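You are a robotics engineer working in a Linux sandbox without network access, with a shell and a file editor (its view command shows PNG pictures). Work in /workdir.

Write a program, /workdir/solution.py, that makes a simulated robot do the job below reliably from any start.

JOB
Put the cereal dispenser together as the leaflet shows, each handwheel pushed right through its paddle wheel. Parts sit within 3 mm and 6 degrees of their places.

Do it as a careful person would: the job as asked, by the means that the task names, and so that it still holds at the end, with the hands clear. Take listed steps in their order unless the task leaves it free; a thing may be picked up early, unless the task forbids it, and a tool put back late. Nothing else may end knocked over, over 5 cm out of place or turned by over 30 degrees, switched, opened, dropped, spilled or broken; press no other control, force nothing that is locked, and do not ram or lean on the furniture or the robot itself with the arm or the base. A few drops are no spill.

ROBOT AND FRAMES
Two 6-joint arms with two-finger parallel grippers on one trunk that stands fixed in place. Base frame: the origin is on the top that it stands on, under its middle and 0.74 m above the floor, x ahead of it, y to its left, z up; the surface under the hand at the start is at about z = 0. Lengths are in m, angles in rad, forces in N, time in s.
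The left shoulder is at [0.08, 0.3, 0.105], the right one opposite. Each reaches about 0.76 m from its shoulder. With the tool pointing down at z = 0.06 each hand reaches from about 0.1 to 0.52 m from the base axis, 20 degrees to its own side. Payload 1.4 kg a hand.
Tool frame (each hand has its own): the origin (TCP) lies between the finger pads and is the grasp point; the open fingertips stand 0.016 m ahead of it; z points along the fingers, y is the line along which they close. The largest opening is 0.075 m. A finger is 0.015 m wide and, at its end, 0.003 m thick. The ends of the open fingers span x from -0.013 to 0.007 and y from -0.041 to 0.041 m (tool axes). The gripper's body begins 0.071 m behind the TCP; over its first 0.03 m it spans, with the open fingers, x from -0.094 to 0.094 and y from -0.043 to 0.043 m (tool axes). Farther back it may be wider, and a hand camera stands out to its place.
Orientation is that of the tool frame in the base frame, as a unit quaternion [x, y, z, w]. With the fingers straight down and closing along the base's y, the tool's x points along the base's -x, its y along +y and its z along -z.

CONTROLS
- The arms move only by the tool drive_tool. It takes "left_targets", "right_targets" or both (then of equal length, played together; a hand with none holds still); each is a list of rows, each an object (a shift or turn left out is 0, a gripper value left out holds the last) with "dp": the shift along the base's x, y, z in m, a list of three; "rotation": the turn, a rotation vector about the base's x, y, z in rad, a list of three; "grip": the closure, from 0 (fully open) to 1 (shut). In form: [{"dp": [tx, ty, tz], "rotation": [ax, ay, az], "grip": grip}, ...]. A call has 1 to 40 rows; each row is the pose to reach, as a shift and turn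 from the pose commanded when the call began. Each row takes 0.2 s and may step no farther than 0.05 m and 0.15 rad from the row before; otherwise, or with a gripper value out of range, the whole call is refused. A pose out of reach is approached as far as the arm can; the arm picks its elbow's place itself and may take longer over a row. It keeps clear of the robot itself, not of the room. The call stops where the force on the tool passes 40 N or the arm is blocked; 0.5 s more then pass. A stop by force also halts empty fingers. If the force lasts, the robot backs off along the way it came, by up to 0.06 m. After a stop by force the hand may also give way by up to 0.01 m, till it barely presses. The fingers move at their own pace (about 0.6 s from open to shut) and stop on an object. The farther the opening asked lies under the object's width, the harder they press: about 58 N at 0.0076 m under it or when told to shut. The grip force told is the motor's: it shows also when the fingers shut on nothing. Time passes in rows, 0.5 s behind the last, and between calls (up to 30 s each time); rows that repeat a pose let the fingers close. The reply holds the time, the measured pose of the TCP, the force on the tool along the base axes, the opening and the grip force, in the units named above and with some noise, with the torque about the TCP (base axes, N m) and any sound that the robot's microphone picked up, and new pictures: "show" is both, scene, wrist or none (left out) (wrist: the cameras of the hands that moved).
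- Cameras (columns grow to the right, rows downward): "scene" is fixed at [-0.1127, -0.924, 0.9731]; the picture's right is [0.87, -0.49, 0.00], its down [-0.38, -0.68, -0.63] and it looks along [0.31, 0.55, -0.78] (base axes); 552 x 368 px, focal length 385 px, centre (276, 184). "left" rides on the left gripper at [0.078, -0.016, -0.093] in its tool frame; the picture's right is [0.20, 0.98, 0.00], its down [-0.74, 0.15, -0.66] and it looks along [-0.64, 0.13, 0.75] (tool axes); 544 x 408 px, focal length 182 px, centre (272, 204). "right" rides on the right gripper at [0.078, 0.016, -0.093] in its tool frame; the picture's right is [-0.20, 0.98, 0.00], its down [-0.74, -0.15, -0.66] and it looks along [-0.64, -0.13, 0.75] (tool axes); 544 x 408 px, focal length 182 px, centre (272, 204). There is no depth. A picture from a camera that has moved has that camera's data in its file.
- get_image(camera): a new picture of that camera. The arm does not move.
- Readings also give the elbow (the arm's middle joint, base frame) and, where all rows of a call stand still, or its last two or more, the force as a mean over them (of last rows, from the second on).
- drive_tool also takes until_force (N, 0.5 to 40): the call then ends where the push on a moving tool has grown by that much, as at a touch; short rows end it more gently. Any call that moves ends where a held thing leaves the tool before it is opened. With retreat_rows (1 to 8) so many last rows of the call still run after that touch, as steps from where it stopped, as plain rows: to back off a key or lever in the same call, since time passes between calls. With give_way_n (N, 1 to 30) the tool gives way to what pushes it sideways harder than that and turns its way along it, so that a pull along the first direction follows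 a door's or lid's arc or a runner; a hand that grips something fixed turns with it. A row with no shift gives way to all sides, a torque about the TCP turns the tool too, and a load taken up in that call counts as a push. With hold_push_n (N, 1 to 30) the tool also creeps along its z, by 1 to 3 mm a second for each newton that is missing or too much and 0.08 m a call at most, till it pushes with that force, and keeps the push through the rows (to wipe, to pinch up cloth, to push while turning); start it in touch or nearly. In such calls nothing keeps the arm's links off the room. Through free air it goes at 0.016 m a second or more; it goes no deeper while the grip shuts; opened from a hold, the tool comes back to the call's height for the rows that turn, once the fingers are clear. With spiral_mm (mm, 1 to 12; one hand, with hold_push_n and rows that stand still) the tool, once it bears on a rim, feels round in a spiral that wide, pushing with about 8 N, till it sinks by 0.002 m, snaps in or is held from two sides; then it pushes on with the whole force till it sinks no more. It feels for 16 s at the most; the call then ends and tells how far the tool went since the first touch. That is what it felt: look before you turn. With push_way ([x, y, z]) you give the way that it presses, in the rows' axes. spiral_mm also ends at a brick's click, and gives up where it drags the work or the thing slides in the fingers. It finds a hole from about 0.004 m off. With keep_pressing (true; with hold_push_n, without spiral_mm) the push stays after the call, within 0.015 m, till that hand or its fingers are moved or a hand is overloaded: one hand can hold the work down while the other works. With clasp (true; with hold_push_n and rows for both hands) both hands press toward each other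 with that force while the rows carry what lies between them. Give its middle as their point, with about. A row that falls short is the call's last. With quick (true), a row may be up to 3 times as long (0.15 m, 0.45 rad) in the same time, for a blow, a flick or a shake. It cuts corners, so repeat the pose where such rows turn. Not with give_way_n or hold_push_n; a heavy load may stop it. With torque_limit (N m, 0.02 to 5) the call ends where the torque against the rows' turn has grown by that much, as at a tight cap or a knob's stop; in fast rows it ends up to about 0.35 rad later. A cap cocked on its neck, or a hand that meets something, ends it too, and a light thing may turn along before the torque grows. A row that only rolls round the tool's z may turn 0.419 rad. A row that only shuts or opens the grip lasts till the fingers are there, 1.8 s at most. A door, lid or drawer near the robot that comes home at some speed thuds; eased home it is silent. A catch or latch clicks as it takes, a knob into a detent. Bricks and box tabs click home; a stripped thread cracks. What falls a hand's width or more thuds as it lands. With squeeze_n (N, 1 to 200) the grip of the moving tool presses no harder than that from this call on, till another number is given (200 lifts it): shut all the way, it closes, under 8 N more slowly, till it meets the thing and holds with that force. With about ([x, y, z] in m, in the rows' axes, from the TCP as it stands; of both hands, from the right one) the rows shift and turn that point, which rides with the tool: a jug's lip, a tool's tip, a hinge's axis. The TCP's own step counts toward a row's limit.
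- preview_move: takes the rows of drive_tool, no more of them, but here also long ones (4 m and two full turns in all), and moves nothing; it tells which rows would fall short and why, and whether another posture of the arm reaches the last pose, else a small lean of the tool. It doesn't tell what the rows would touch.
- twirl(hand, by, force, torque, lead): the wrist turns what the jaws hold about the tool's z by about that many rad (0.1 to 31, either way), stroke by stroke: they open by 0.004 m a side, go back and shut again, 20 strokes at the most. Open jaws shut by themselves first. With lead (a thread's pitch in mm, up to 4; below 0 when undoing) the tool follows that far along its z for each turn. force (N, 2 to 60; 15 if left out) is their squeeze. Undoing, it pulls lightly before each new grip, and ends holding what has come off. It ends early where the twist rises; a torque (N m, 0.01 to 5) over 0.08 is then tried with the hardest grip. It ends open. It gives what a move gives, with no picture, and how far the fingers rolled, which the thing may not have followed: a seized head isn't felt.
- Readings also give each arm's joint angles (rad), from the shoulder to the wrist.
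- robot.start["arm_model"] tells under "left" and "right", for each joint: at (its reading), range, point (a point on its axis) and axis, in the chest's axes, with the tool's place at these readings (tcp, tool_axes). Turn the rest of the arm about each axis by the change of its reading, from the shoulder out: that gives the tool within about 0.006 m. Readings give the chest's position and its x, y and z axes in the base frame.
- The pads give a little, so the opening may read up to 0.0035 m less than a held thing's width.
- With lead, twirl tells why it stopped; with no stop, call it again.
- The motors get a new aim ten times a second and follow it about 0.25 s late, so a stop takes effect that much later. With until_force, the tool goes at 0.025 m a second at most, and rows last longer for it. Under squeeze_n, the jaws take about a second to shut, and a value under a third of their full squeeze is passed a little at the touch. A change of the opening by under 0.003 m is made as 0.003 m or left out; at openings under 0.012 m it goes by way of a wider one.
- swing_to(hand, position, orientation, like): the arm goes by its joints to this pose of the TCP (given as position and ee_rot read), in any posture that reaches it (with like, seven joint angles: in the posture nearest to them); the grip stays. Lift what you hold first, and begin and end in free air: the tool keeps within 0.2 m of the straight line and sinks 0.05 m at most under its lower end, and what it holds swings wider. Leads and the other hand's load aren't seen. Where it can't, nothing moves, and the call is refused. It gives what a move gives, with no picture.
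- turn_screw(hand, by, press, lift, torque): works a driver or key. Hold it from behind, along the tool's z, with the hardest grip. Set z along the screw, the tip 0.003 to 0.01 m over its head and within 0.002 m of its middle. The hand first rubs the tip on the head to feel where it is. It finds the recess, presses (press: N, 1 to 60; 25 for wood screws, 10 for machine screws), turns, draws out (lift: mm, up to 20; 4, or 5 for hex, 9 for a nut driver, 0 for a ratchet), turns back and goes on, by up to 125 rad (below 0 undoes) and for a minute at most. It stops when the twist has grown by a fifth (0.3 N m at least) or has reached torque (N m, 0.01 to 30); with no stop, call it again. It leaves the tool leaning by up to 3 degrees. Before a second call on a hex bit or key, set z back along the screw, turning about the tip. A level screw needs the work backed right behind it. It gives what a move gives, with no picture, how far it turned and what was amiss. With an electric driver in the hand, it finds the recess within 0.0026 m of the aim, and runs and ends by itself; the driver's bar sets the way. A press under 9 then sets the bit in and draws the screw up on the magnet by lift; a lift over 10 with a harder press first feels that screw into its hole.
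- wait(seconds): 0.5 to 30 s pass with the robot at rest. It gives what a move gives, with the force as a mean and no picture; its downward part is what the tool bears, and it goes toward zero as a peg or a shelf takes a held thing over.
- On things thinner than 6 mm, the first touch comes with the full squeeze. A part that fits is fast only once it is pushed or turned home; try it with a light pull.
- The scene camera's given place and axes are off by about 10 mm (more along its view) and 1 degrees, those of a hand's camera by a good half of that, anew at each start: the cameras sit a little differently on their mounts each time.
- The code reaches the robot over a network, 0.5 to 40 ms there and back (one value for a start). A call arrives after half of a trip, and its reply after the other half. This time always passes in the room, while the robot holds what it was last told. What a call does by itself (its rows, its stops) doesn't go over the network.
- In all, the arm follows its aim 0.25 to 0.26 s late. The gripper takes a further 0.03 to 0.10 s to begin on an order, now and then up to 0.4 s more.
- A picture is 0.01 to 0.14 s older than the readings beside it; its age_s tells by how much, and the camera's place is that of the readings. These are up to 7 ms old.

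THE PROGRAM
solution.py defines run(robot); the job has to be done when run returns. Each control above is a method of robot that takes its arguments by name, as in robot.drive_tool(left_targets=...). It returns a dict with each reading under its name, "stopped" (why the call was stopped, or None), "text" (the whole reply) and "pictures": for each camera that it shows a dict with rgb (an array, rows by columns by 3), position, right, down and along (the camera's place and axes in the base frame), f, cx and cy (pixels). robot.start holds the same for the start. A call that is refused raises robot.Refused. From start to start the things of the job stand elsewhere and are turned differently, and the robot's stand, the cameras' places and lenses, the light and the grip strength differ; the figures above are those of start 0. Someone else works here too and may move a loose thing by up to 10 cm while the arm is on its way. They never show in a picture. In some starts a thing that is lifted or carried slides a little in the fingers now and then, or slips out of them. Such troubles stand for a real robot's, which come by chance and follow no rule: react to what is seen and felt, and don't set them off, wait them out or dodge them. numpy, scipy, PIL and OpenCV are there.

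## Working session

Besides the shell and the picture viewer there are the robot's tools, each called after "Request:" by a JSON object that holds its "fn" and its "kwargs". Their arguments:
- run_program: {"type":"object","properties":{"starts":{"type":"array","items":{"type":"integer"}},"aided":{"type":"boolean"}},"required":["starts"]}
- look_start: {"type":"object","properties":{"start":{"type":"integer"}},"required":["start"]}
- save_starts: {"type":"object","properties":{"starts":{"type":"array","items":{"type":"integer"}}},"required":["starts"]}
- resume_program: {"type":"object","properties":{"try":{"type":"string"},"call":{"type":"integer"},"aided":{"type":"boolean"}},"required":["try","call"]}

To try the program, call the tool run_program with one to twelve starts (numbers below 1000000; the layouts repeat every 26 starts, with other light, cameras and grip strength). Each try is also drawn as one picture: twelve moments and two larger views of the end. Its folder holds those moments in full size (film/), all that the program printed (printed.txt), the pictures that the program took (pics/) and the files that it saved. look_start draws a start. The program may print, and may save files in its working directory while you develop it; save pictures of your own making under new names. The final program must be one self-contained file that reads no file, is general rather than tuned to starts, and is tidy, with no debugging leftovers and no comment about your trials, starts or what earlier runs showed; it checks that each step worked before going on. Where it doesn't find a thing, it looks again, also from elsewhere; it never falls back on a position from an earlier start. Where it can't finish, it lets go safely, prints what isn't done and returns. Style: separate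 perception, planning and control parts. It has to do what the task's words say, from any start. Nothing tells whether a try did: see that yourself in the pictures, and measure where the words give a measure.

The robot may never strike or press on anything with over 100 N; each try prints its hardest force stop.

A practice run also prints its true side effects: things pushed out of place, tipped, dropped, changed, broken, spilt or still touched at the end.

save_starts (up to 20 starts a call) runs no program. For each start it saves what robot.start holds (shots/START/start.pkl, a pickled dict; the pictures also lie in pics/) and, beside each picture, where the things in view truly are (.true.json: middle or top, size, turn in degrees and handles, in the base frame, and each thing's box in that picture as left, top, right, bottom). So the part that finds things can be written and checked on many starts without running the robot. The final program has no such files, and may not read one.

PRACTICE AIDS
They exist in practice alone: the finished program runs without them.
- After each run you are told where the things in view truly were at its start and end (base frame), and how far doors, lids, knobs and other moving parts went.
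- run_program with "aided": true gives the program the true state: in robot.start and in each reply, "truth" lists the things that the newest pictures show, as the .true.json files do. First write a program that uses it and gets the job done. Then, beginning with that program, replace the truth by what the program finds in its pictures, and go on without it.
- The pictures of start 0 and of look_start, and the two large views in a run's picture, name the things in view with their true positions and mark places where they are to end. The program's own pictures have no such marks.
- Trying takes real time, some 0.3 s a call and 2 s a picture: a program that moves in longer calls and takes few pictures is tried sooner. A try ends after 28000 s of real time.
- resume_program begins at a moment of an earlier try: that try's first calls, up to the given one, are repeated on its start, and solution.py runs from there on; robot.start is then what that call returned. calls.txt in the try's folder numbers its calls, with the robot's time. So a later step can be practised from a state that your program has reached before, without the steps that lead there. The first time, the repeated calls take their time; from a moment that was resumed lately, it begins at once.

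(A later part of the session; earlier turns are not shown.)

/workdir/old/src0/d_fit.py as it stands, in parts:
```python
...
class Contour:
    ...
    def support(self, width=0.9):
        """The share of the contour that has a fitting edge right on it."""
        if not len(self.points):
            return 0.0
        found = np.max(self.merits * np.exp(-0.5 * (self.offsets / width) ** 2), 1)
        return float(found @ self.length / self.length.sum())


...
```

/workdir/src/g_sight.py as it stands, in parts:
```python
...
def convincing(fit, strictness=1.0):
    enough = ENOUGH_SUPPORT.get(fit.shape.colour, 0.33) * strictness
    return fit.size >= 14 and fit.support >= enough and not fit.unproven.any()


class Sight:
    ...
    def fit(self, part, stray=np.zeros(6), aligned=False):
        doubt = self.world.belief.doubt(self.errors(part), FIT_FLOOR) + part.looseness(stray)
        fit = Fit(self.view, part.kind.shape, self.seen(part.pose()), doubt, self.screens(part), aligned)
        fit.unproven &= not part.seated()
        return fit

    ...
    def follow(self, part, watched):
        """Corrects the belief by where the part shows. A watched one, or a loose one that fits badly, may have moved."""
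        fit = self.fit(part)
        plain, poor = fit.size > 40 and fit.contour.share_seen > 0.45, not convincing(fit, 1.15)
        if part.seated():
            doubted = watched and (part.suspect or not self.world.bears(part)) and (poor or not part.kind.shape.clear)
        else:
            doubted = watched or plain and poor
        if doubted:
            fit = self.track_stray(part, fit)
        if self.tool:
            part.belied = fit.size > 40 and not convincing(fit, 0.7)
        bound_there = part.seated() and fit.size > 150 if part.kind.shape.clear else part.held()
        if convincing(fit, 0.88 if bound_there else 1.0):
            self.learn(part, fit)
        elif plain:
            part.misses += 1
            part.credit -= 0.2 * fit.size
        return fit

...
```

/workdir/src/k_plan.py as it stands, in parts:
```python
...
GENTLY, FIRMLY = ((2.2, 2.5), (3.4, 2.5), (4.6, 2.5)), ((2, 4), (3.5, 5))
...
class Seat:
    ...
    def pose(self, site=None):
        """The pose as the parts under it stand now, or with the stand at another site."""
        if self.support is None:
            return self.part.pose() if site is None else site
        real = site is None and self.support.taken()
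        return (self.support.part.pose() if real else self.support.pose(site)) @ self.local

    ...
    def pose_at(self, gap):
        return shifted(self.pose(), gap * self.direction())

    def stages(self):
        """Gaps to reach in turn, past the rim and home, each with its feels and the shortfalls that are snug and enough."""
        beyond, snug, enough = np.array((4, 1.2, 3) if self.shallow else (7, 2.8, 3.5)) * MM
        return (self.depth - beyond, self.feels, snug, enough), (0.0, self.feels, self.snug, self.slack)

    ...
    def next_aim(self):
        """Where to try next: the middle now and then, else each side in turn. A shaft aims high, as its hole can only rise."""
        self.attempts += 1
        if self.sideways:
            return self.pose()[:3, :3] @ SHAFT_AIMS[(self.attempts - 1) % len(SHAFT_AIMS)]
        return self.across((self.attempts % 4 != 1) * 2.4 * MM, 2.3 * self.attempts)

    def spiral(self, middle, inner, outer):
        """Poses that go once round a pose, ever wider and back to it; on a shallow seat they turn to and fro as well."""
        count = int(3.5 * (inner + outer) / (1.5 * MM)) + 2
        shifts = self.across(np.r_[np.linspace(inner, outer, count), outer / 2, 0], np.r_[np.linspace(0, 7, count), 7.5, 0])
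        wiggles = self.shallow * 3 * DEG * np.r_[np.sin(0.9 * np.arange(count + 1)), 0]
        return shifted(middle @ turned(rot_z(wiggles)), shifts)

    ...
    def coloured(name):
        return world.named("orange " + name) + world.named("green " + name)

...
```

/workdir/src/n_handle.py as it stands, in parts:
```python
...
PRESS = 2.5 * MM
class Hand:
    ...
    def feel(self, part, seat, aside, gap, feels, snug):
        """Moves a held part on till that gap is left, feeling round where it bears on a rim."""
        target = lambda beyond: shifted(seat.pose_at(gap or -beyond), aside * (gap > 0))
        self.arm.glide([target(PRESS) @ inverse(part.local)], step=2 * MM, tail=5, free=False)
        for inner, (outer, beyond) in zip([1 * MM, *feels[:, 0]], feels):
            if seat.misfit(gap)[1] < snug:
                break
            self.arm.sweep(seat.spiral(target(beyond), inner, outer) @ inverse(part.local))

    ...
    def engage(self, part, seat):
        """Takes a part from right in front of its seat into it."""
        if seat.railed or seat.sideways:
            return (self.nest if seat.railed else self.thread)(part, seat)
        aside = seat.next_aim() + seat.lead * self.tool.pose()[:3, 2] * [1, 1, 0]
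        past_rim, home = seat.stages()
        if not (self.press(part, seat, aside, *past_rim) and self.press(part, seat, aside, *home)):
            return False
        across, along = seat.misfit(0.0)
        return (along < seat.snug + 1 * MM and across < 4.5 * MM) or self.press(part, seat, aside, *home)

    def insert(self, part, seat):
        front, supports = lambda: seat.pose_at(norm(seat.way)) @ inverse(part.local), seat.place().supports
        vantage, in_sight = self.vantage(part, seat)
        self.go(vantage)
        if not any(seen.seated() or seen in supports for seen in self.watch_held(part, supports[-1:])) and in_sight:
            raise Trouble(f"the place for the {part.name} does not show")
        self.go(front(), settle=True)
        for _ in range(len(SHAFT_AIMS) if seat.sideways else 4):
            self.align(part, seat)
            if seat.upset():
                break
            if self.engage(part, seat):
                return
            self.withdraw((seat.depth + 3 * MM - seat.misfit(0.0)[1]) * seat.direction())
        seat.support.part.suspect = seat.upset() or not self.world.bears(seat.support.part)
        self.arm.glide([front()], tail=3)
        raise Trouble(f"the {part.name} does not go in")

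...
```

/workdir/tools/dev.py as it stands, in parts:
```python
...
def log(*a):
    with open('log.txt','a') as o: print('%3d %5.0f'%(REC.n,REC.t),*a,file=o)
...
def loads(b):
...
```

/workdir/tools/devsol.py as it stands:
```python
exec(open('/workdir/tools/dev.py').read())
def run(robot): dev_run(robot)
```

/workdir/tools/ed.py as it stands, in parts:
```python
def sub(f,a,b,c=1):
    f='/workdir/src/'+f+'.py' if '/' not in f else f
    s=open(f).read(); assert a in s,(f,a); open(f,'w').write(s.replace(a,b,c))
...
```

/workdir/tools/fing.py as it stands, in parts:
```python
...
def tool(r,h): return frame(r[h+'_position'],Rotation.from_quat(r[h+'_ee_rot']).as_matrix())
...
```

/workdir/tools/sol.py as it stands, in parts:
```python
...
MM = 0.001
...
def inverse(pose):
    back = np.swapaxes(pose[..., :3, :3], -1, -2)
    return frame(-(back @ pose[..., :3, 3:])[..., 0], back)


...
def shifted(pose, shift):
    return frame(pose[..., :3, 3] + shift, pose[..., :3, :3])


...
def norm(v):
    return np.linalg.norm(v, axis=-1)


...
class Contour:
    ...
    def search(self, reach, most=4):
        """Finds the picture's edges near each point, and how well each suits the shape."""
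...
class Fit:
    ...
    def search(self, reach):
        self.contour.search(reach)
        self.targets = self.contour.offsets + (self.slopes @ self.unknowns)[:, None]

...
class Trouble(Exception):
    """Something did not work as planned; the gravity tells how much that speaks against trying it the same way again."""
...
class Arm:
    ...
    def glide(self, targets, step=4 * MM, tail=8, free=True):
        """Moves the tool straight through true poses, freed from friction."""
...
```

```bash
cd /workdir; grep -n "class Seat" -B14 -A112 src/k_plan.py; cat src/p_job.py
```

```text
66-                if grasp not in found or total[k] < found[grasp].cost:
67-                    found[grasp] = Hold(hand, grasp, place, tool[k], back[k], total[k])
68-    return found
69-
70-
71-# ======================================================================================
72-# Planning: the leaflet's steps, and what to move next
73-# ======================================================================================
74-
75-GENTLY, FIRMLY = ((2.2, 2.5), (3.4, 2.5), (4.6, 2.5)), ((2, 4), (3.5, 5))
76-SHAFT_AIMS = np.array([(0, 0, 1), (2.2, 0, 1), (-2.2, 0, 1), (0, 0, 3), (4, 0, 1.5), (-4, 0, 1.5), (0, 0, -1.2)]) * MM
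77-PUSH_OPENING, RUN_UP, STAND_OFF = 9 * MM, 14 * MM, 36 * MM
78-
79-
80:class Seat:
81-    """Where a part belongs on its support. It comes in against the way, engaging over the last depth of it.
82-
83-    Till it is snug, the hand feels round in spirals, each with a radius and an aim beyond the seat; a part that has
84-    none is set between rails. The hand lets go if no more than the slack is left. A leaning tool aims ahead by the
85-    lead, as it sags under a load and gives way when it presses. All is in millimetres. As a part may perch on the
86-    rim of a shallow seat, it takes two views to tell that it sits right there.
87-    """
88-
89-    def __init__(self, part, support, local, way, depth, feels=GENTLY, snug=3.0, slack=4.0, lead=0.0):
90-        self.part, self.support, self.local = part, support, local
91-        self.way, self.depth, self.feels = (np.array(size) * MM for size in (way, depth, feels))
92-        self.snug, self.slack, self.lead = snug * MM, slack * MM, lead * MM
93-        self.shallow, self.sideways, self.railed = depth < 10, way[1] != 0, not feels
94-        self.views, self.attempts, self.sound = 1 + (self.shallow and not self.railed), 0, False
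95-        self.play = spread((1, 1, 0.4), (0.4, 15 if "wheel" in part.name else 0.4, 0.07 / part.kind.radius))
96-
97-    def taken(self):
98-        return self.support is None or self.part.parent is self.support.part
99-
100-    def upset(self):
101-        """Whether the support has been pushed out of true, as a light one is by a shaft that misses its hole."""
102-        return self.sideways and self.support.part.belied
103-
104-    def pose(self, site=None):
105-        """The pose as the parts under it stand now, or with the stand at another site."""
106-        if self.support is None:
107-            return self.part.pose() if site is None else site
108-        real = site is None and self.support.taken()
109-        return (self.support.part.pose() if real else self.support.pose(site)) @ self.local
110-
111-    def direction(self):
112-        return self.pose()[:3, :3] @ unit(self.way)
113-
114-    def pose_at(self, gap):
115-        return shifted(self.pose(), gap * self.direction())
116-
117-    def stages(self):
118-        """Gaps to reach in turn, past the rim and home, each with its feels and the shortfalls that are snug and enough."""
119-        beyond, snug, enough = np.array((4, 1.2, 3) if self.shallow else (7, 2.8, 3.5)) * MM
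120-        return (self.depth - beyond, self.feels, snug, enough), (0.0, self.feels, self.snug, self.slack)
121-
122-    def across(self, radii, angles):
123-        """Shifts across the way."""
124-        return np.stack([radii * np.cos(angles), radii * np.sin(angles)], -1) @ np.linalg.svd(self.direction()[None])[2][1:]
125-
126-    def next_aim(self):
127-        """Where to try next: the middle now and then, else each side in turn. A shaft aims high, as its hole can only rise."""
128-        self.attempts += 1
129-        if self.sideways:
130-            return self.pose()[:3, :3] @ SHAFT_AIMS[(self.attempts - 1) % len(SHAFT_AIMS)]
131-        return self.across((self.attempts % 4 != 1) * 2.4 * MM, 2.3 * self.attempts)
132-
133-    def spiral(self, middle, inner, outer):
134-        """Poses that go once round a pose, ever wider and back to it; on a shallow seat they turn to and fro as well."""
135-        count = int(3.5 * (inner + outer) / (1.5 * MM)) + 2
136-        shifts = self.across(np.r_[np.linspace(inner, outer, count), outer / 2, 0], np.r_[np.linspace(0, 7, count), 7.5, 0])
137-        wiggles = self.shallow * 3 * DEG * np.r_[np.sin(0.9 * np.arange(count + 1)), 0]
138-        return shifted(middle @ turned(rot_z(wiggles)), shifts)
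139-
140-    def off_centre(self):
141-        """How far the play of the parts under it has shifted the seat sideways."""
142-        return (self.pose() - self.pose(self.place().supports[-1].pose()))[:3, 3] * [1, 1, 0]
143-
144-    def misfit(self, gap):
145-        """How far the part's leading end is off its pose at that gap: across the way at most, and along it."""
146-        skin, along = self.part.kind.skin, self.direction()
147-        heights = skin @ unit(self.way)
148-        leading = skin[heights < heights.min() + 8 * MM]
149-        errors = carry(self.part.pose(), leading) - carry(self.pose_at(gap), leading)
150-        return norm(errors - np.outer(errors @ along, along)).max(), (np.mean(errors @ along) + np.max(errors @ along)) / 2
151-
152-    def fault(self):
153-        """How far the part sits off its seat, as a share of what can be told from a fit; a wheel may have any spin."""
154-        error = offset(self.local, self.part.local)
155-        error[4] *= "wheel" not in self.part.name
156-        error[:2] *= 0.6 if self.shallow else 1
157-        perched = self.misfit(0.0)[1] / (0.5 * self.depth) if self.shallow else 0.0
158-        return max(norm(error[:3]) / (3 * MM), norm(error[3:]) / (6 * DEG), perched)
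159-
160-    def place(self, site=None):
161-        pose, supports, seat = self.pose(site), [], self.support
162-        while seat:
163-            supports, seat = supports + [seat.part], seat.support
164-        return Place(pose, pose[:3, :3] @ self.way, supports)
165-
166-
167-def touching(hand, seat, tools):
168-    """Shifts tool poses along a handwheel's axis till the nearly shut fingers just touch its knob."""
169-    balls, face = gripper_balls(hand, PUSH_OPENING)[:FINGER_COUNT], KNOB_FACE * MM
170-    x, y, z = np.moveaxis(carry(inverse(seat.pose()) @ tools, balls[:, :3]), -1, 0)
171-    deepest = np.max(y + balls[:, 3], -1, where=np.hypot(x, z) < KNOB_RADIUS * MM + balls[:, 3] / 2, initial=face)
172-    return shifted(tools, (deepest - face)[..., None] * seat.direction())
173-
174-
175-def leaflet_seats(world):
176-    """The seats in the leaflet's order; the stand's x runs from its orange label to its green one."""
177-    def twins(name):
178-        return sorted(world.named(name), key=lambda part: carry(inverse(stand.part.pose()), part.middle())[0])
179-
180-    def coloured(name):
181-        return world.named("orange " + name) + world.named("green " + name)
182-
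183-    stand = Seat(world.named("stand")[0], None, at(), (0, 0, 0), 0)
184-    tray = Seat(world.named("tray")[0], stand, at(z=16), (0, 0, 20), 5, (), 3, 8)
185-    bridge = Seat(world.named("bridge")[0], stand, at(z=116), (0, 0, 29), 20)
186-    chutes = [Seat(part, bridge, at(x, 0, -10), (0, 0, 25), 16) for part, x in zip(twins("chute"), (-WINDOW_X, WINDOW_X))]
187-    paddles = [Seat(part, chute, at(z=51), (0, 0, 42), 22) for part, chute in zip(twins("paddle wheel"), chutes)]
188-    wheels = [Seat(part, chute, at(0, -10.3, HOLE_Z), (0, -70, 0), 61, FIRMLY, 2.8, 10)
189-              for part, chute in zip(coloured("handwheel"), chutes)]
190-    hoppers = [Seat(part, chute, at(z=60), (0, 0, 17), 6, GENTLY, 2.5, 3, 2.5) for part, chute in zip(twins("hopper"), chutes)]
191-    lids = [Seat(part, hopper, at(z=123), (0, 0, 16), 7, GENTLY, 2.5, 3, -2.5) for part, hopper in zip(coloured("lid"), hoppers)]
192-    return [tray, bridge] + chutes + paddles + wheels + hoppers + lids


# ======================================================================================
# The job: looking round, moving one part after the other, and coping with troubles
# ======================================================================================

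SURVEY = {"left": (-55, -10), "right": (65, 25, -25, -70)}
WHOLE_TABLE = np.mgrid[0.08:0.5:0.05, -0.85:0.36:0.05, 0.02:1].reshape(3, -1).T
MOST_STEPS, MOST_IMPASSES, DOUBTFUL = 70, 3, 0.95


def overview(hand, azimuth):
    """A tool pose near the shoulder from which the camera sees much of the table."""
    return tool_pose(hand, posture(hand, azimuth * DEG, np.array(0.17), np.array(0.205), 20 * DEG))


class Job:
    def __init__(self, robot):
        self.world = World(robot.start)
        self.eyes = Eyes(robot, self.world)
        self.hands = {name: Hand(robot, self.world, self.eyes, name) for name in SIDES}
        self.planner, self.shaken, self.impasses = None, [], 0
        for camera in ("scene", "left", "right"):
            self.eyes.study(camera, robot.start["pictures"][camera])

    def survey(self):
        for hand in self.hands.values():
            hand.rise()
        for name, azimuths in SURVEY.items():
            for k, azimuth in enumerate(azimuths):
                self.hands[name].go(overview(name, azimuth), WIDEST * (1 - k % 2 * 0.6))
                self.hands[name].look()
            self.hands[name].park()
        self.eyes.look("scene")
        self.search()
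        self.world.drop_spares()
        self.world.rests = [(part.pose() @ at(0, 28, -7), (16, 7, 10)) for part in self.world.known() if "handwheel" in part.name]
        self.planner = Planner(self.world)

    def look_from(self, candidates, visited, watched=()):
        """Looks from the first of the lookouts that a hand gets to."""
        for _, name, pose in candidates[:3]:
            visited.append((name, pose))
            with suppress(Trouble):
                self.hands[other(name)].park()
                self.hands[name].go(pose, WIDEST)
                return self.hands[name].look(watched).fits
        return {}

    def search(self):
        """Looks from one place after another for the parts whose places are not known."""
        visited = []
        for count in range(1, 15):
            if not self.world.missing():
                break
            nearness = [np.exp(-(norm((WHOLE_TABLE - part.middle())[:, :2]) / (0.06 if part.known else 0.12)) ** 2)
                        for part in self.world.missing() if part.pose()[:2, 3].any()]
            odds = sum(near / (near.sum() + 0.1) for near in nearness) + np.full(len(WHOLE_TABLE), 0.25 / len(WHOLE_TABLE))
            self.look_from(lookouts(self.world, WHOLE_TABLE, odds, visited), visited)
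            if count % 4 == 0:
                self.eyes.look("scene")

    def inspect(self, seats, visited):
        """Looks at seated parts from where they show best. Tells which of them showed."""
        parts = [seat.part for seat in seats]
        near = lookouts(self.world, np.array([part.middle() for part in parts]), np.ones(len(parts)), visited)[:40]
        shown = lambda entry: entry[0] * np.minimum(self.eyes.would_show(*entry[1:], parts), 120).sum()
        return set(self.look_from(sorted(near, key=shown, reverse=True), visited, parts))

    def verify(self, seat, shown):
        """Looks at a seated part from one side after another, and reopens the seat if two views show it to be off."""
        part, visited, good, bad, absent = seat.part, [], 0, 0, 0
        for looks_left in range(4, -1, -1):
            if shown:
                off = seat.fault() > DOUBTFUL
                good, bad = good + (not off), bad + off
            if bad > 1 or good >= seat.views + bad or not looks_left:
                break
            part.belied = False
            shown = part in self.inspect([seat], visited)
            absent += part.belied
        part.suspect, seat.sound = False, bad <= min(good, 1)
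        if not shown and max(part.misses, absent) > 2:
            self.world.lose(part)
            raise Change(f"the {part.name} is not in its place")
        if not seat.sound and part.times_moved < MOST_MOVES:
            part.unseat()
            raise Change(f"the {part.name} does not sit right")

    def bed_in(self, seat):
        """Pushes a part to and fro, so that an edge that has stayed on a rail drops off it. Tells whether it then showed."""
        shown = False
        for lengthwise in (False, True, False):
            for name, path in self.planner.nudges(seat, lengthwise)[:1]:
                with suppress(Trouble):
                    self.hands[other(name)].park()
                    shown = self.hands[name].nudge(seat, path)
        return shown

    def carry_out(self, move):
        hand, part, hold = self.hands[move.put.hand], move.part, move.take
        self.hands[other(hand.name)].park()
        try:
            if not part.held():
                hand.take(part, move.take)
            hold = move.put
            put = move.put if part is self.planner.stand else self.planner.as_held(move)
            if put is None:
                raise Trouble(f"the {part.name} cannot be put there as it is held")
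            part.relabel(put.tool @ part.local, put.place.pose)
            shown = hand.put(part, put, move.seat)
        except Trouble as trouble:
            self.world.setbacks.append((hold, trouble.gravity))
            raise
        part.times_moved += 1
        if move.seat:
            if move.seat.shallow:
                self.shaken = [seat for seat in self.planner.seats if "handwheel" in seat.part.name and seat.taken()]
            self.verify(move.seat, self.bed_in(move.seat) if move.seat.railed else shown)
        elif apart(part.pose(), put.place.pose) > 0.03:
            self.world.setbacks.append((move.put, Trouble.gravity))

    def recover(self):
        """After a trouble, finds out whether the hands still have what they held."""
        for part in self.world.held():
            hand = self.hands[part.parent.hand]
            hand.look([part])
            hand.look([part])
            if hand.is_empty():
                self.world.lose(part)
            elif part is self.planner.stand:
                with suppress(Trouble):
                    hand.let_go(part, None)
        self.eyes.look("scene")

    def push_handwheels(self):
        """Gives the handwheels a last push, as the work above them shakes them outward."""
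        while self.shaken:
            seat = self.shaken.pop()
            for name, touch in islice(self.planner.pushes(seat), 1):
                self.hands[other(name)].park()
                self.hands[name].push_again(seat, touch)

    def last_check(self):
        """Looks over the whole dispenser, and again at each part on its outside that seems to have shifted."""
        seats, visited, shown = self.planner.seats, [], set()
        for _ in range(3):
            shown |= self.inspect([seat for seat in seats if seat.part not in shown and seat.part.name != "paddle wheel"] or seats, visited)
        for seat in seats:
            if "lid" in seat.part.name or "handwheel" in seat.part.name:
                self.verify(seat, seat.part in shown)

    def has_fallen_in(self, seat):
        """Looks whether a part that is nowhere on the table has fallen into its seat."""
        part, visited = seat.part, []
        part.sit(seat.support.part, seat.local, 2 * seat.play)
        if not any(part in self.inspect([seat], visited) for _ in range(3)):
            self.world.lose(part)
        return part.known

    def look_afresh(self, seats):
        """With no move in sight, distrusts what is believed of the loose parts, and most that of the next one."""
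        self.impasses += 1
        if self.impasses > MOST_IMPASSES or self.world.held():
            raise DeadEnd(f"the hands find no way to put the {seats[0].part.name} in")
        if self.planner.stand.known and not seats[0].part.known and self.has_fallen_in(seats[0]):
            self.verify(seats[0], self.bed_in(seats[0]) if seats[0].railed else True)
            return
        for seat in seats:
            seat.part.sightings = 0
        self.world.forget(seats[0].part)
        self.eyes.look("scene")

    def step(self):
        """Does the next thing that is to be done. Tells whether there was one."""
        if not self.world.held():
            self.search()
            for seat in self.planner.seats:
                if seat.part.suspect and seat.taken():
                    self.verify(seat, False)
        if not self.planner.open_seats():
            self.push_handwheels()
            self.last_check()
            return False
        move = self.planner.next_move()
        if move is None:
            self.look_afresh(self.planner.open_seats())
        else:
            self.carry_out(move)
        return True

    def assemble(self):
        self.survey()
        for _ in range(MOST_STEPS):
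            try:
                if not self.step():
                    return
            except Trouble as trouble:
                print(f"Trying again, as {trouble}.")
                self.recover()
        raise DeadEnd("too many attempts have failed")

    def finish(self):
        """Lays down what is still held, takes the hands away, has a last look and tells what is not done."""
        for _ in range(3):
            for part in self.world.held():
                move = next(filter(self.planner.has_routes, self.planner.lay_down(part)), None)
                if move:
                    with suppress(Trouble):
                        self.carry_out(move)
        for hand in self.hands.values():
            with suppress(Trouble):
                hand.park()
        if self.planner is None:
            print("Not done: nothing has been put together.")
            return
        with suppress(Trouble):
            self.hands["left"].go(overview("left", -70), WIDEST)
            self.hands["left"].look()
        undone = [seat.part.name for seat in self.planner.seats if not (seat.taken() and seat.sound)]
        print(f"Not done, or not in its place: {', '.join(undone)}." if undone else "The dispenser is put together.")


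def run(robot):
    job = Job(robot)
    try:
        job.assemble()
    except (DeadEnd, Trouble) as reason:
        print(f"Stopping, as {reason}.")
    finally:
        job.finish()
```

```bash
cd /workdir; grep -v "glide err\|misfit\|travel err\|circle\|grip " runs/101_start443/log.txt | sed -n '/^5[0-9][0-9] /,$p' | cut -c1-190 | tail -90; cat src/m_control.py | sed -n '1,200p'
```

```text
711  1614 TROUBLE the orange lid is not where it was T [-57.4  -0.  187. ] yaw -86 tilt 9 z [0.161, 0.212] bel [ 431.  268. -170.] st [0.258, -0.132]
712  1614  look scene  !orli 0.00/58 !grha 0.50/5
712  1614 CHECKPOINT 
714  1620 LOST orange lid right [ 597. -449.   16.] T [-57.4  -0.  187. ] yaw -86 tilt 9 z [0.161, 0.212] bel [ 431.  268. -170.] st [0.258, -0.132]
714  1620  look right  !orli 0.00/83 !ho 0.18/85 !grha 0.27/45
716  1627  look right 
718  1631  look right  !grha 0.00/0
721  1639  look left  !ho 0.16/66
722  1639  look scene 
724  1643  look left  !ho 0.25/57
726  1647  look left  !ho 0.06/435
728  1652  look left  !ho 0.17/258
731  1662  look right 
732  1662  look scene 
734  1670  look right  !ho 0.20/68
737  1684  look left  !ho 0.00/0
740  1695  look right  !ho 0.00/0
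743  1704  look left  !ho 0.26/77
744  1704  look scene 
746  1710  look left  !ho 0.11/133
749  1719  look right 
751  1725  look right  !orli 0.04/228 !ho 0.28/135
754  1736  look left  !orli 0.01/180 !ho 0.14/188
757  1748  look right  !orli 0.02/171 !ho 0.13/53
758  1748  look scene 
758  1748 CHECKPOINT 
760  1752  look right  !ho 0.20/97
762  1759  look right  !ho 0.27/69
765  1772 FOUND orange lid left [ 582. -435.   16.] T [-57.4  -0.  187. ] yaw -86 tilt 9 z [0.161, 0.212] bel [ 415.  256. -170.] st [0.258, -0.132]
765  1772  look left  +orli 0.58/17 !ho 0.13/90
765  1772 MOVE orange lid right 3.8 seat [ -5.  44.  72.  35. 133.  52.] [ 36. -10.  77.  69.  63. -20.] plan 2s
768  1782  look right  !orli 0.00/245
768  1782 TROUBLE the orange lid is not where it was T [-57.4  -0.  187. ] yaw -86 tilt 9 z [0.161, 0.212] bel [ 415.  256. -170.] st [0.258, -0.132]
769  1782  look scene  !orli 0.00/59
769  1782 CHECKPOINT 
771  1787 LOST orange lid right [ 583. -435.   16.] T [-57.4  -0.  187. ] yaw -86 tilt 9 z [0.161, 0.212] bel [ 416.  256. -170.] st [0.258, -0.132]
771  1787  look right  !orli 0.00/87 !ho 0.20/93 !grha 0.33/44
773  1793  look right  !grha 0.00/0
775  1797  look right  !grha 0.00/0
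778  1805  look left  !ho 0.21/70
779  1805  look scene 
781  1809  look left  !ho 0.28/61
783  1813  look left  !ho 0.07/412
785  1818  look left  !ho 0.17/254
788  1828  look right 
789  1828  look scene 
791  1836  look right  !ho 0.25/73
793  1842  look right 
796  1852  look left  !ho 0.00/0
798  1857  look left 
799  1857  look scene 
801  1863  look left  !ho 0.14/132
804  1873  look right  !ho 0.00/0
806  1878  look right  !orli 0.03/231
809  1889  look left  !orli 0.01/181 !ho 0.10/171
812  1900  look right  !orli 0.01/173 !ho 0.09/57
813  1900  look scene 
813  1900 CHECKPOINT 
815  1904  look right  !ho 0.18/104
817  1912  look right  !ho 0.15/70
820  1925  look left  !ho 0.16/97
822  1928  look left  !ho 0.16/74
823  1928  look scene 
825  1934  look left  !ho 0.23/70
827  1939  look left 
830  1948  look right 
833  1958  look left  !ho 0.22/251
834  1958  look scene 
836  1964  look left  !ho 0.11/148
838  1969  look left  !ho 0.21/6
841  1978  look right 
844  1987  look left  !ho 0.14/135
845  1987  look scene 
847  1992  look left  !ho 0.15/120
849  1997  look left 
849  1997 STOPPING the hands find no way to put the orange lid in
852  2006  look left  !ho 0.23/85
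853  2006  look scene 
853  2006 END tr [ 1.  -0.1 -0. ] yaw 0.0 tilt 0 bel 0.26
853  2006 END br [0. 0. 0.] yaw 0.0 tilt 0 bel 0.24
853  2006 END ch [-0.4  0.4  0. ] yaw 0.0 tilt 0 bel 0.76
853  2006 END ch [0.5 0.6 0. ] yaw 0.0 tilt 0 bel 0.10
853  2006 END pawh [120.5   0.6  -0. ] yaw 0.0 tilt 90 bel 0.45
853  2006 END pawh [ 0.5  0.6 -0. ] yaw 0.0 tilt 90 bel 0.17
853  2006 END orha [-0.  -2.6 -0. ] yaw 1.0 tilt 91 bel 0.65
853  2006 END grha [-0.2 -3.2 -0. ] yaw -2.0 tilt 92 bel 0.55
853  2006 END ho [119.5   0.8   0. ] yaw 0.0 tilt 0 bel 1.38
853  2006 END ho [-0.5  0.8  0. ] yaw 0.0 tilt 0 bel 0.19
853  2006 END orli [   2.6   -0.  -118. ] yaw 4.0 tilt 9 bel 9.00
853  2006 END grli [ 288.2  103.3 -289. ] yaw -18.0 tilt 0 bel 9.00


# ======================================================================================
# Control: moving an arm and its fingers
# ======================================================================================

TREMOR = np.array([1.3, 1.0, -1.0, 1.0, 1.0, 1.0])
ROW_SHIFT, ROW_TURN, MOST_ROWS, STOP_GAP, LIGHTENING, HELD_UP = 0.048, 0.145, 40, 1.2 * DEG, 3.0, 0.028


class Trouble(Exception):
    """Something did not work as planned; the gravity tells how much that speaks against trying it the same way again."""

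    gravity = 1.8


class Change(Trouble):
    """A thing has moved or slipped, so the plan no longer holds."""

    gravity = 0.6


class Cramped(Trouble):
    """The arm fell short, as it came too near the robot itself or a joint's stop, or was held up by something."""


class DeadEnd(Exception):
    """The job cannot be finished."""


def dead_bands(q):
    """How far each joint's aim has to lead before it moves; shoulder and elbow stick more as they bear more."""
    upper = UPPER_ARM * np.sin(q[..., 1])
    fore = (rot_y(q[..., 1] + q[..., 2] - np.pi / 2) @ FOREARM)[..., 0]
    bands = np.zeros(q.shape) + [0.4, 0.45, 0.75, 1.42, 1.0, 0.78]
    bands[..., 1] += np.abs(4.5 * upper + 3.0 * fore + 0.1)
    bands[..., 2] += np.abs(2.1 * fore)
    return bands * DEG


def paced(q, durations):
    """Resamples postures so that each step lasts one row; the durations of the given steps are in rows."""
    clock = np.r_[0, np.cumsum(durations + 1e-9)]
    ticks = np.linspace(0, clock[-1], int(np.ceil(clock[-1])) + 1)[1:]
    return np.stack([np.interp(ticks, clock, joint) for joint in q.T], 1)


class Arm:
    """Drives one arm to true poses. Its aim is the posture last commanded, as the motors read it."""

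    def __init__(self, robot, world, hand):
        self.robot, self.world, self.hand, self.tool = robot, world, hand, world.tools[hand]
        self.aim, self.reply, self.vigour = self.tool.q.copy(), robot.start, np.ones(6)

    def send(self, rows, grip=None):
        base, poses = tool_pose(self.hand, self.aim), tool_pose(self.hand, rows)
        targets = [{"dp": (pose[:3, 3] - base[:3, 3]).tolist(), "rotation": rot_log(pose[:3, :3] @ base[:3, :3].T).tolist()}
                   for pose in poses]
        if grip is not None:
            targets[0]["grip"] = float(np.clip(1 - grip / WIDEST, 0, 1))
        try:
            self.reply = self.robot.drive_tool(**{self.hand + "_targets": targets})
        except self.robot.Refused as refusal:
            raise Trouble(f"a move was refused: {refusal}") from refusal
        self.world.note(self.reply)
        self.aim = self.tool.q.copy()
        if "thud" in self.reply["text"]:
            self.world.hear_fall()
        if self.reply["stopped"]:
            raise Trouble(f"the {self.hand} arm {self.reply['stopped']}")
        if "short by" in self.reply["text"]:
            raise Cramped(f"the {self.hand} arm does not reach there")
        self.aim = rows[-1].copy()

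    def readings_for(self, pose):
        """The joints' readings for a true pose. Where a joint is at its stop, the tool leans rather than leave its place."""
        q, error = joints_for(self.hand, pose) - self.tool.misreading(), self.tool.misreading()
        free = (q > LOWER + STOP_GAP) & (q < UPPER - STOP_GAP)
        q = np.clip(q, LOWER + STOP_GAP, UPPER - STOP_GAP)
        for _ in range(0 if free.all() else 4):
            reached, weights = tool_pose(self.hand, q + error), 1 / spread(1, 3)
            slopes = jacobian(self.hand, q + error, reached)[:, free] * weights[:, None]
            q[free] += np.linalg.lstsq(slopes, offset(reached, pose) * weights, rcond=1e-3)[0]
        return q

    def drive(self, rows, grip=None):
        """Runs through postures, as the motors read them, with more rows where a step is too long."""
        steps, rows = [], np.clip(rows, LOWER + STOP_GAP, UPPER - STOP_GAP)
        for a, b in zip([self.aim, *rows], rows):
            poses = tool_pose(self.hand, np.array([a, b]))
            count = int(max(apart(*poses) / ROW_SHIFT, angle_between(*poses) / ROW_TURN)) + 1
            steps += list(np.linspace(a, b, count + 1)[1:])
        for chunk in np.array_split(np.array(steps), (len(steps) - 1) // MOST_ROWS + 1):
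            self.send(chunk, grip)

    def trembling(self, rows, tail, strength=1.0):
        """Adds the small to and fro that frees the joints from their friction, dying away over the tail."""
        sizes = strength * np.r_[np.full(len(rows), 1.65), np.linspace(1.95, 1.05, tail), 0]
        rows = np.concatenate([rows, np.repeat(rows[-1:], tail + 1, 0)])
        return rows + (sizes * (-1) ** np.arange(len(rows)))[:, None] * TREMOR * self.vigour * dead_bands(rows)

    def learn_from_rest(self):
        """In free air and after a tremor the arm should rest where it is aimed; a joint that stuck needs more vigour."""
        errors = self.tool.q - self.aim
        self.vigour = np.clip(self.vigour + 0.15 * ramp(np.abs(errors), 0.25 * DEG, 0.5 * DEG) - 0.03, 0.95, 1.35)
        self.aim += errors * (0.6 + 0.35 * ramp(np.abs(errors), 1 * DEG, 2.5 * DEG))

    def travel(self, path, body, grip=None, settle=False):
        """Follows true postures, slower where little room is left and toward the ends; it backs out of too tight a place."""
        q = dense(path, 0.006)
        poses = tool_pose(self.hand, q)
        turns_by = angle_between(poses[1:], poses[:-1])
        strides = np.maximum(apart(poses[1:], poses[:-1]), 0.2 * turns_by)
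        gone = np.cumsum(strides)
        speeds = np.minimum(np.clip(0.8 * body.clearance(q[1:]), 0.011, 0.04), 0.01 + 0.6 * np.minimum(gone, gone[-1] - gone))
        rows = paced(q, np.maximum(strides / speeds, np.maximum(turns_by, np.abs(np.diff(q, axis=0)).max(1)) / 0.125))
        lead = 0.8 * dead_bands(rows) * np.tanh(np.diff(rows, axis=0, prepend=q[:1]) / 0.006)
        rows = rows - self.tool.misreading()
        try:
            self.drive(np.concatenate([rows + lead, self.trembling(rows[-1:], 7) if settle else rows[-1:] + lead[-1:]]), grip)
            if apart(self.tool.pose(), poses[-1]) > HELD_UP:
                raise Cramped(f"the {self.hand} arm is held up")
        except Cramped:
            self.drive(rows[np.argmin(norm(rows - self.tool.q))::-1][:5])
            raise
        self.aim = np.clip(self.aim, self.tool.q - 3 * DEG, self.tool.q + 3 * DEG)
        if settle:
            self.learn_from_rest()

    def glide(self, targets, step=4 * MM, tail=8, free=True):
        """Moves the tool straight through true poses, freed from friction."""
        poses = [self.tool.pose()]
        for target in targets:
            start = poses[-1]
            count = int(max(apart(start, target), 0.12 * angle_between(start, target)) / step) + 1
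            poses += [blend(start, target, share) for share in np.linspace(0, 1, count + 1)[1:]]
        rows = np.array([self.readings_for(pose) for pose in poses[1:]])
        lead = 0.2 * dead_bands(rows) * np.tanh(np.diff(rows, axis=0, prepend=self.tool.q[None]) / 0.006)
        lead[-1] = 0
        try:
            self.drive(self.trembling(rows + lead, tail))
        except Cramped:
            self.drive(self.trembling(rows[np.argmin(norm(rows - self.aim)):], tail, 0.45))
        if free:
            if apart(self.tool.pose(), poses[-1]) > 6 * MM and norm(self.reply[self.hand + "_contact_force"]) > 12:
                raise Trouble(f"the {self.hand} hand has met something")
            self.learn_from_rest()

    def sweep(self, poses):
        """Leads the tool through true poses that lie close together, one for each row."""
        self.drive(self.trembling(joints_for(self.hand, poses) - self.tool.misreading(), 2))

    def haul(self, path):
        """Moves the tool along true poses against a drag, aiming ahead by what the soft joints give, and lifting a little."""
        lead, rise, k = np.zeros(6), 0.0, 0
        for _ in range(len(path) + 18):
            self.drive(np.linspace(self.aim, self.readings_for(shifted(path[k], rise * UP)) + lead, 4)[1:])
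            force, behind = self.reply[self.hand + "_contact_force"], apart(self.tool.pose(), path[k])
            lead = np.clip(lead + 0.8 * (self.readings_for(path[k]) - self.tool.q), -30 * DEG, 30 * DEG)
            rise += 0.6 * MM * (force[2] + LIGHTENING)
            if (k == len(path) - 1 and behind < 5 * MM) or norm(force) > 30:
                break
            k = min(k + (behind < 0.012), len(path) - 1)

    def relax(self):
        count = int(np.abs(self.aim - self.tool.q).max() / (3 * DEG)) + 1
        self.drive(np.linspace(self.aim, self.tool.q, count + 1)[1:])

    def grip(self, opening):
        self.send(self.aim[None], opening)
```

```bash
cd /workdir; grep -v "glide err\|misfit\|travel err\|circle\|grip " runs/101_start443/log.txt | sed -n '/^5[0-9][0-9] /,$p' | cut -c1-200 | head -85
```

```text
504  1066  look left  orli 0.47/282
506  1070  look scene 
507  1070  look left  !st 0.00/0 orli 0.49/282 !ho 0.21/211
509  1072  look left  !st 0.00/0 orli 0.47/282 !ho 0.17/205
509  1072 TROUBLE the place for the orange lid does not show T [-98.7   8.1 341. ] yaw -89 tilt 1 z [0.323, 0.359] bel [ 0.  2. -0.] st [0.258, -0.132]
510  1072  look left  orli 0.48/282 !ho 0.17/207
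511  1072  look left  orli 0.48/282 !ho 0.18/208
512  1072  look scene 
512  1072 CHECKPOINT 
512  1072 MOVE orange lid left 2.5 seat [53.  6. 52. 71. 80. -7.] [58.  5. 64. 59. 84. -5.] plan 0s
514  1075  look left  !st 0.00/0 orli 0.48/282 !ho 0.19/214
514  1075 TROUBLE the place for the orange lid does not show T [-98.7   8.1 343. ] yaw -90 tilt 1 z [0.326, 0.361] bel [-1.  1.  2.] st [0.258, -0.132]
515  1075  look left  orli 0.48/282 !ho 0.17/215
516  1075  look left  orli 0.48/283 !ho 0.18/216
517  1075  look scene 
517  1075 CHECKPOINT 
517  1075 MOVE orange lid left 4.4 seat [54.  6. 52. 72. 80. -7.] [58.  5. 64. 59. 84. -5.] plan 0s
519  1077  look left  !st 0.00/0 orli 0.48/282 !ho 0.20/216
519  1077 TROUBLE the place for the orange lid does not show T [-98.7   8.1 344. ] yaw -90 tilt 1 z [0.326, 0.361] bel [-1.  1. -0.] st [0.258, -0.132]
520  1077  look left  orli 0.49/282 !ho 0.17/219
521  1077  look left  orli 0.49/283 !ho 0.19/215
522  1077  look scene 
522  1077 CHECKPOINT 
522  1077 MOVE orange lid left 7.7 [0.14 0.1 ] [54.  6. 52. 72. 80. -7.] [ 94. -32. 157.  26. 134.  52.] plan 2s
524  1085  look scene 
525  1085  look left  orli 0.53/280 !ho 0.07/67
527  1089  look left  orli 0.53/280 !ho 0.18/22
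532  1097  look left  orli 0.53/335 !ho 0.14/11
532  1097   DONE orange lid  T [-238.3  -94.7   16. ] yaw -55 tilt 0 z [0.0, 0.032] bel [-1. -1. -1.] st [0.258, -0.132]
532  1097 CHECKPOINT 
532  1097 MOVE orange lid right 2.4 seat [ 79.   4. 135. -10.  93.   3.] [ 53. -15.  82.  63. 100.   8.] plan 1s
536  1116  look right  orli 0.75/141
538  1119  look right  orli 0.51/344
540  1122  look right  orli 0.51/324
544  1130  look right  orli 0.44/267
546  1135  look scene 
547  1135  look right  orli 0.49/267
549  1138  look right  !st 0.00/0 orli 0.47/267
554  1149  look right  orli 0.49/255
557  1154  look right  orli 0.48/256
559  1157  look right  orli 0.37/198
561  1160  look right  orli 0.37/208
566  1166  look right  !orli 0.04/253
566  1166   verify orli False 0.00
568  1168  look right  !orli 0.04/245
571  1179  look left  !orli 0.01/190 !ho 0.08/168
574  1190  look right  !orli 0.01/180 !ho 0.12/65
577  1202  look left  !orli 0.02/176 !ho 0.16/192
577  1202 TROUBLE the orange lid is not in its place T [-57.4  -0.  187. ] yaw -86 tilt 9 z [0.161, 0.212] bel [ -2.   2. 119.] st [0.258, -0.132]
578  1202  look scene 
578  1202 CHECKPOINT 
581  1216  look right  !ho 0.16/71
584  1228  look left  !ho 0.15/78
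586  1232  look left 
588  1237  look left 
589  1237  look scene 
591  1242  look left 
594  1253  look right  !grha 0.26/45
596  1256  look right 
599  1265  look left  !ho 0.16/226 !grha 0.00/0
600  1265  look scene  !grha 0.00/0
602  1271 FOUND orange lid left [ 411. -155.   16.] T [-57.4  -0.  187. ] yaw -86 tilt 9 z [0.161, 0.212] bel [ 111.  132. -171.] st [0.258, -0.132]
602  1271  look left  +orli 0.53/86 !ho 0.10/127
602  1271   verify ch False 0.12
605  1284  look right  !ch 0.26/49 !ho 0.12/74 !grha 0.00/0
608  1299  look left  ch 0.48/41 !orli 0.01/122 !ho 0.18/111 !grha 0.00/0
608  1299   verify ch False 0.10
611  1315  look right  !orli 0.00/0 ch 0.57/130 !ho 0.21/161
611  1315   verify ho False 0.22
614  1328 LOST orange lid left [ 411. -154.   16.] T [-57.4  -0.  187. ] yaw -86 tilt 9 z [0.161, 0.212] bel [ 111.  132. -171.] st [0.258, -0.132]
614  1328  look left  !orli 0.01/105 !ho 0.21/345
616  1332  look left  !ho 0.08/315
619  1344  look right  ho 0.35/359
621  1348  look right  !ho 0.26/230
621  1348   verify ho False 0.31
624  1362  look left  ho 0.58/133 !ho 0.16/242
626  1368  look left  ho 0.53/156 !ho 0.08/205
629  1380  look right  !orli 0.04/239
632  1391  look left  !orli 0.01/180 !ho 0.11/165
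635  1402  look right  !orli 0.02/175 !ho 0.06/55
636  1402  look scene 
636  1402 CHECKPOINT 
638  1406  look right  !ho 0.19/99 !grha 0.30/43
640  1414  look right  !ho 0.24/70 !grha 0.00/0
643  1427  look left  !ho 0.14/95 !grha 0.00/0
```

```bash
cd /workdir; python3 - <<'E'
import glob,re
import collections
C=collections.Counter()
for d in sorted(glob.glob('runs/*_start*')):
    if int(d[5:8])<80: continue
    try: L=open(d+'/log.txt').read().split('\n')
    except: continue
    for i,l in enumerate(L):
        if 'verify ho' in l:
            seq=[]
            for m in L[i+1:]:
                if ' look ' in m:
                    f=re.findall(r'(!?)ho (\d\.\d\d)/(\d+)',m); seq.append(' '.join(a+b+'/'+c for a,b,c in f))
                elif re.search('DONE|verify|TROUBLE|MOVE|CHECK',m): end=m; break
            C[len(seq)]+=1
            if len(seq)>2 or any('!' in s for s in seq) and len(seq)>1: print(d[5:],l.split()[0],l.split()[-2:],seq,end[10:70])
print(C)
E
```

```text
090_start383 502 ['False', '0.15'] ['!0.06/233', '!0.14/219', '0.37/201', '!0.21/237']   verify ho False 0.12
090_start383 514 ['False', '0.12'] ['0.48/191 !0.20/237', '0.38/268 !0.23/183'] MOVE orange lid right 2.7 seat [ 65. -14. 150.   1.  60. -29
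090_start383 584 ['False', '0.26'] ['!0.15/267', '!0.15/215', '!0.18/239', '0.37/207']   verify ho False 0.12
090_start383 595 ['False', '0.12'] ['0.49/188 !0.20/238', '0.42/268 !0.17/187', '!0.22/88', '!0.13/155', '', ''] CHECKPOINT 
091_start383 539 ['False', '0.19'] ['0.52/221', '0.59/135', '', '', '', ''] CHECKPOINT 
096_start417 599 ['False', '0.21'] ['0.58/155', '0.49/114', '', '', '', ''] CHECKPOINT 
100_start443 607 ['False', '0.55'] ['0.52/110 !0.30/305', '0.43/78', ''] CHECKPOINT 
100_start444 525 ['True', '2.37'] ['0.57/135', '!0.25/200 0.48/153', '!0.21/379 0.47/233']   DONE hopper [-0.8  0.2  0.6  0.5 -0.5  2. ] T [ 60.8   0.5
101_start443 611 ['False', '0.22'] ['!0.21/345', '!0.08/315', '0.35/359', '!0.26/230']   verify ho False 0.31
101_start443 621 ['False', '0.31'] ['0.58/133 !0.16/242', '0.53/156 !0.08/205', '', '!0.11/165', '!0.06/55', ''] CHECKPOINT 
101_start451 481 ['True', '0.12'] ['!0.28/112', '0.52/252']   DONE hopper [ 0.1  1.3 -0.1  0.1 -0.5  0.1] T [ 59.7  -0.3
Counter({1: 183, 2: 15, 6: 4, 4: 3, 3: 2})
```

```bash
cd /workdir; cp -r src old/src102; python3 - <<'E'
exec(open('tools/ed.py').read())
sub('src/g_sight.py',"part.belied = fit.size > 40 and not convincing(fit, 0.7)","part.belied = fit.size > 40 and not convincing(fit, 0.88 if part.kind.shape.clear else 0.7)")
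sub('src/p_job.py',"""        if not shown and max(part.misses, absent) > 2:
""","""        imagined = part.kind.shape.clear and absent > max(good + bad, 1)
        if imagined or not shown and max(part.misses, absent) > 2:
""")
sub('src/n_handle.py',"""            raise Trouble(f"the place for the {part.name} does not show")""","""            seat.support.part.suspect = True
            raise Trouble(f"the place for the {part.name} does not show")""")
sub('src/n_handle.py',"""        target = lambda beyond: shifted(seat.pose_at(gap or -beyond), aside * (gap > 0))
        self.arm.glide([target(PRESS) @ inverse(part.local)], step=2 * MM, tail=5, free=False)
""","""        coming, feeling = np.outer(seat.leads, self.tool.pose()[:3, 2] * [1, 1, 0])
        target = lambda beyond, lead: shifted(seat.pose_at(gap or -beyond), (aside + lead) * (gap > 0))
        self.arm.glide([target(PRESS, coming) @ inverse(part.local)], step=2 * MM, tail=5, free=False)
""")
sub('src/n_handle.py',"seat.spiral(target(beyond), inner, outer)","seat.spiral(target(beyond, feeling), inner, outer)")
sub('src/n_handle.py',"""        aside = seat.next_aim() + seat.lead * self.tool.pose()[:3, 2] * [1, 1, 0]
        past_rim, home = seat.stages()
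""","""        aside, (past_rim, home) = seat.next_aim(), seat.stages()
""")
sub('src/k_plan.py',"""    none is set between rails. The hand lets go if no more than the slack is left. A leaning tool aims ahead by the
    lead, as it sags under a load and gives way when it presses. All is in millimetres. As a part may perch on the
    rim of a shallow seat, it takes two views to tell that it sits right there.
""","""    none is set between rails. The hand lets go if no more than the slack is left. A leaning tool sags under a load and
    gives way when it presses, so it aims ahead by one lead as it comes in and by another as it feels round. All is in
    millimetres. As a part may perch on the rim of a shallow seat, it takes two views to tell that it sits right there.
""")
sub('src/k_plan.py',"slack=4.0, lead=0.0):","slack=4.0, leads=(0, 0)):")
sub('src/k_plan.py',"""        self.way, self.depth, self.feels = (np.array(size) * MM for size in (way, depth, feels))
        self.snug, self.slack, self.lead = snug * MM, slack * MM, lead * MM
""","""        self.way, self.depth, self.feels, self.leads = (np.array(size) * MM for size in (way, depth, feels, leads))
        self.snug, self.slack = snug * MM, slack * MM
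""")
sub('src/k_plan.py',"6, GENTLY, 2.5, 3, 2.5) for part, chute in","6, GENTLY, 2.5, 3, (2.5, 0)) for part, chute in")
sub('src/k_plan.py',"7, GENTLY, 2.5, 3, -2.5) for part, hopper in zip(coloured(\"lid\"), hoppers)]","7, GENTLY, 2.5, 3, (-2.5, -2.5))\n            for part, hopper in zip(coloured(\"lid\"), hoppers)]")
E
grep -n "\.lead\b" src/*.py tools/dev.py; awk '{ if (length($0)>138) print FILENAME": "FNR": "length($0) }' src/*.py; python3 tools/build.py; cp tools/devsol.py solution.py; python3 - <<'E'
import sys; sys.path.insert(0,'/workdir/tools')
import pickle,glob,numpy as np
exec(open('/workdir/tools/relook.py').read().split("if __name__")[0])
import re
v=[]
for d in sorted(glob.glob('/workdir/runs/102_*')):
    ns=[int(l.split()[0]) for l in open(d+'/log.txt') if ' AB ' in l] if os.path.exists(d+'/log.txt') else []
    for n in ns[:1]+ns[-1:]:
        W,cam,pic,watched,T=loads(open(glob.glob(f'{d}/look_{n}_*.pkl')[-1],'rb').read())
        v.append(norm(W.tools[cam].pose()[:2,2]))
print(np.round(v,2))
E
```

```text
src/f_world.py: 283: 142
src/j_room.py: 59: 139
src/j_room.py: 79: 142
src/j_room.py: 86: 150
src/k_plan.py: 275: 150
src/n_handle.py: 189: 146
src/p_job.py: 149: 140
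[0.77 0.67 0.78 0.64 0.77 0.77 0.77 0.75 0.77 0.78 0.65 0.64 0.77 0.77 0.76 0.78 0.77 0.78 0.8  0.78 0.65 0.78]
```

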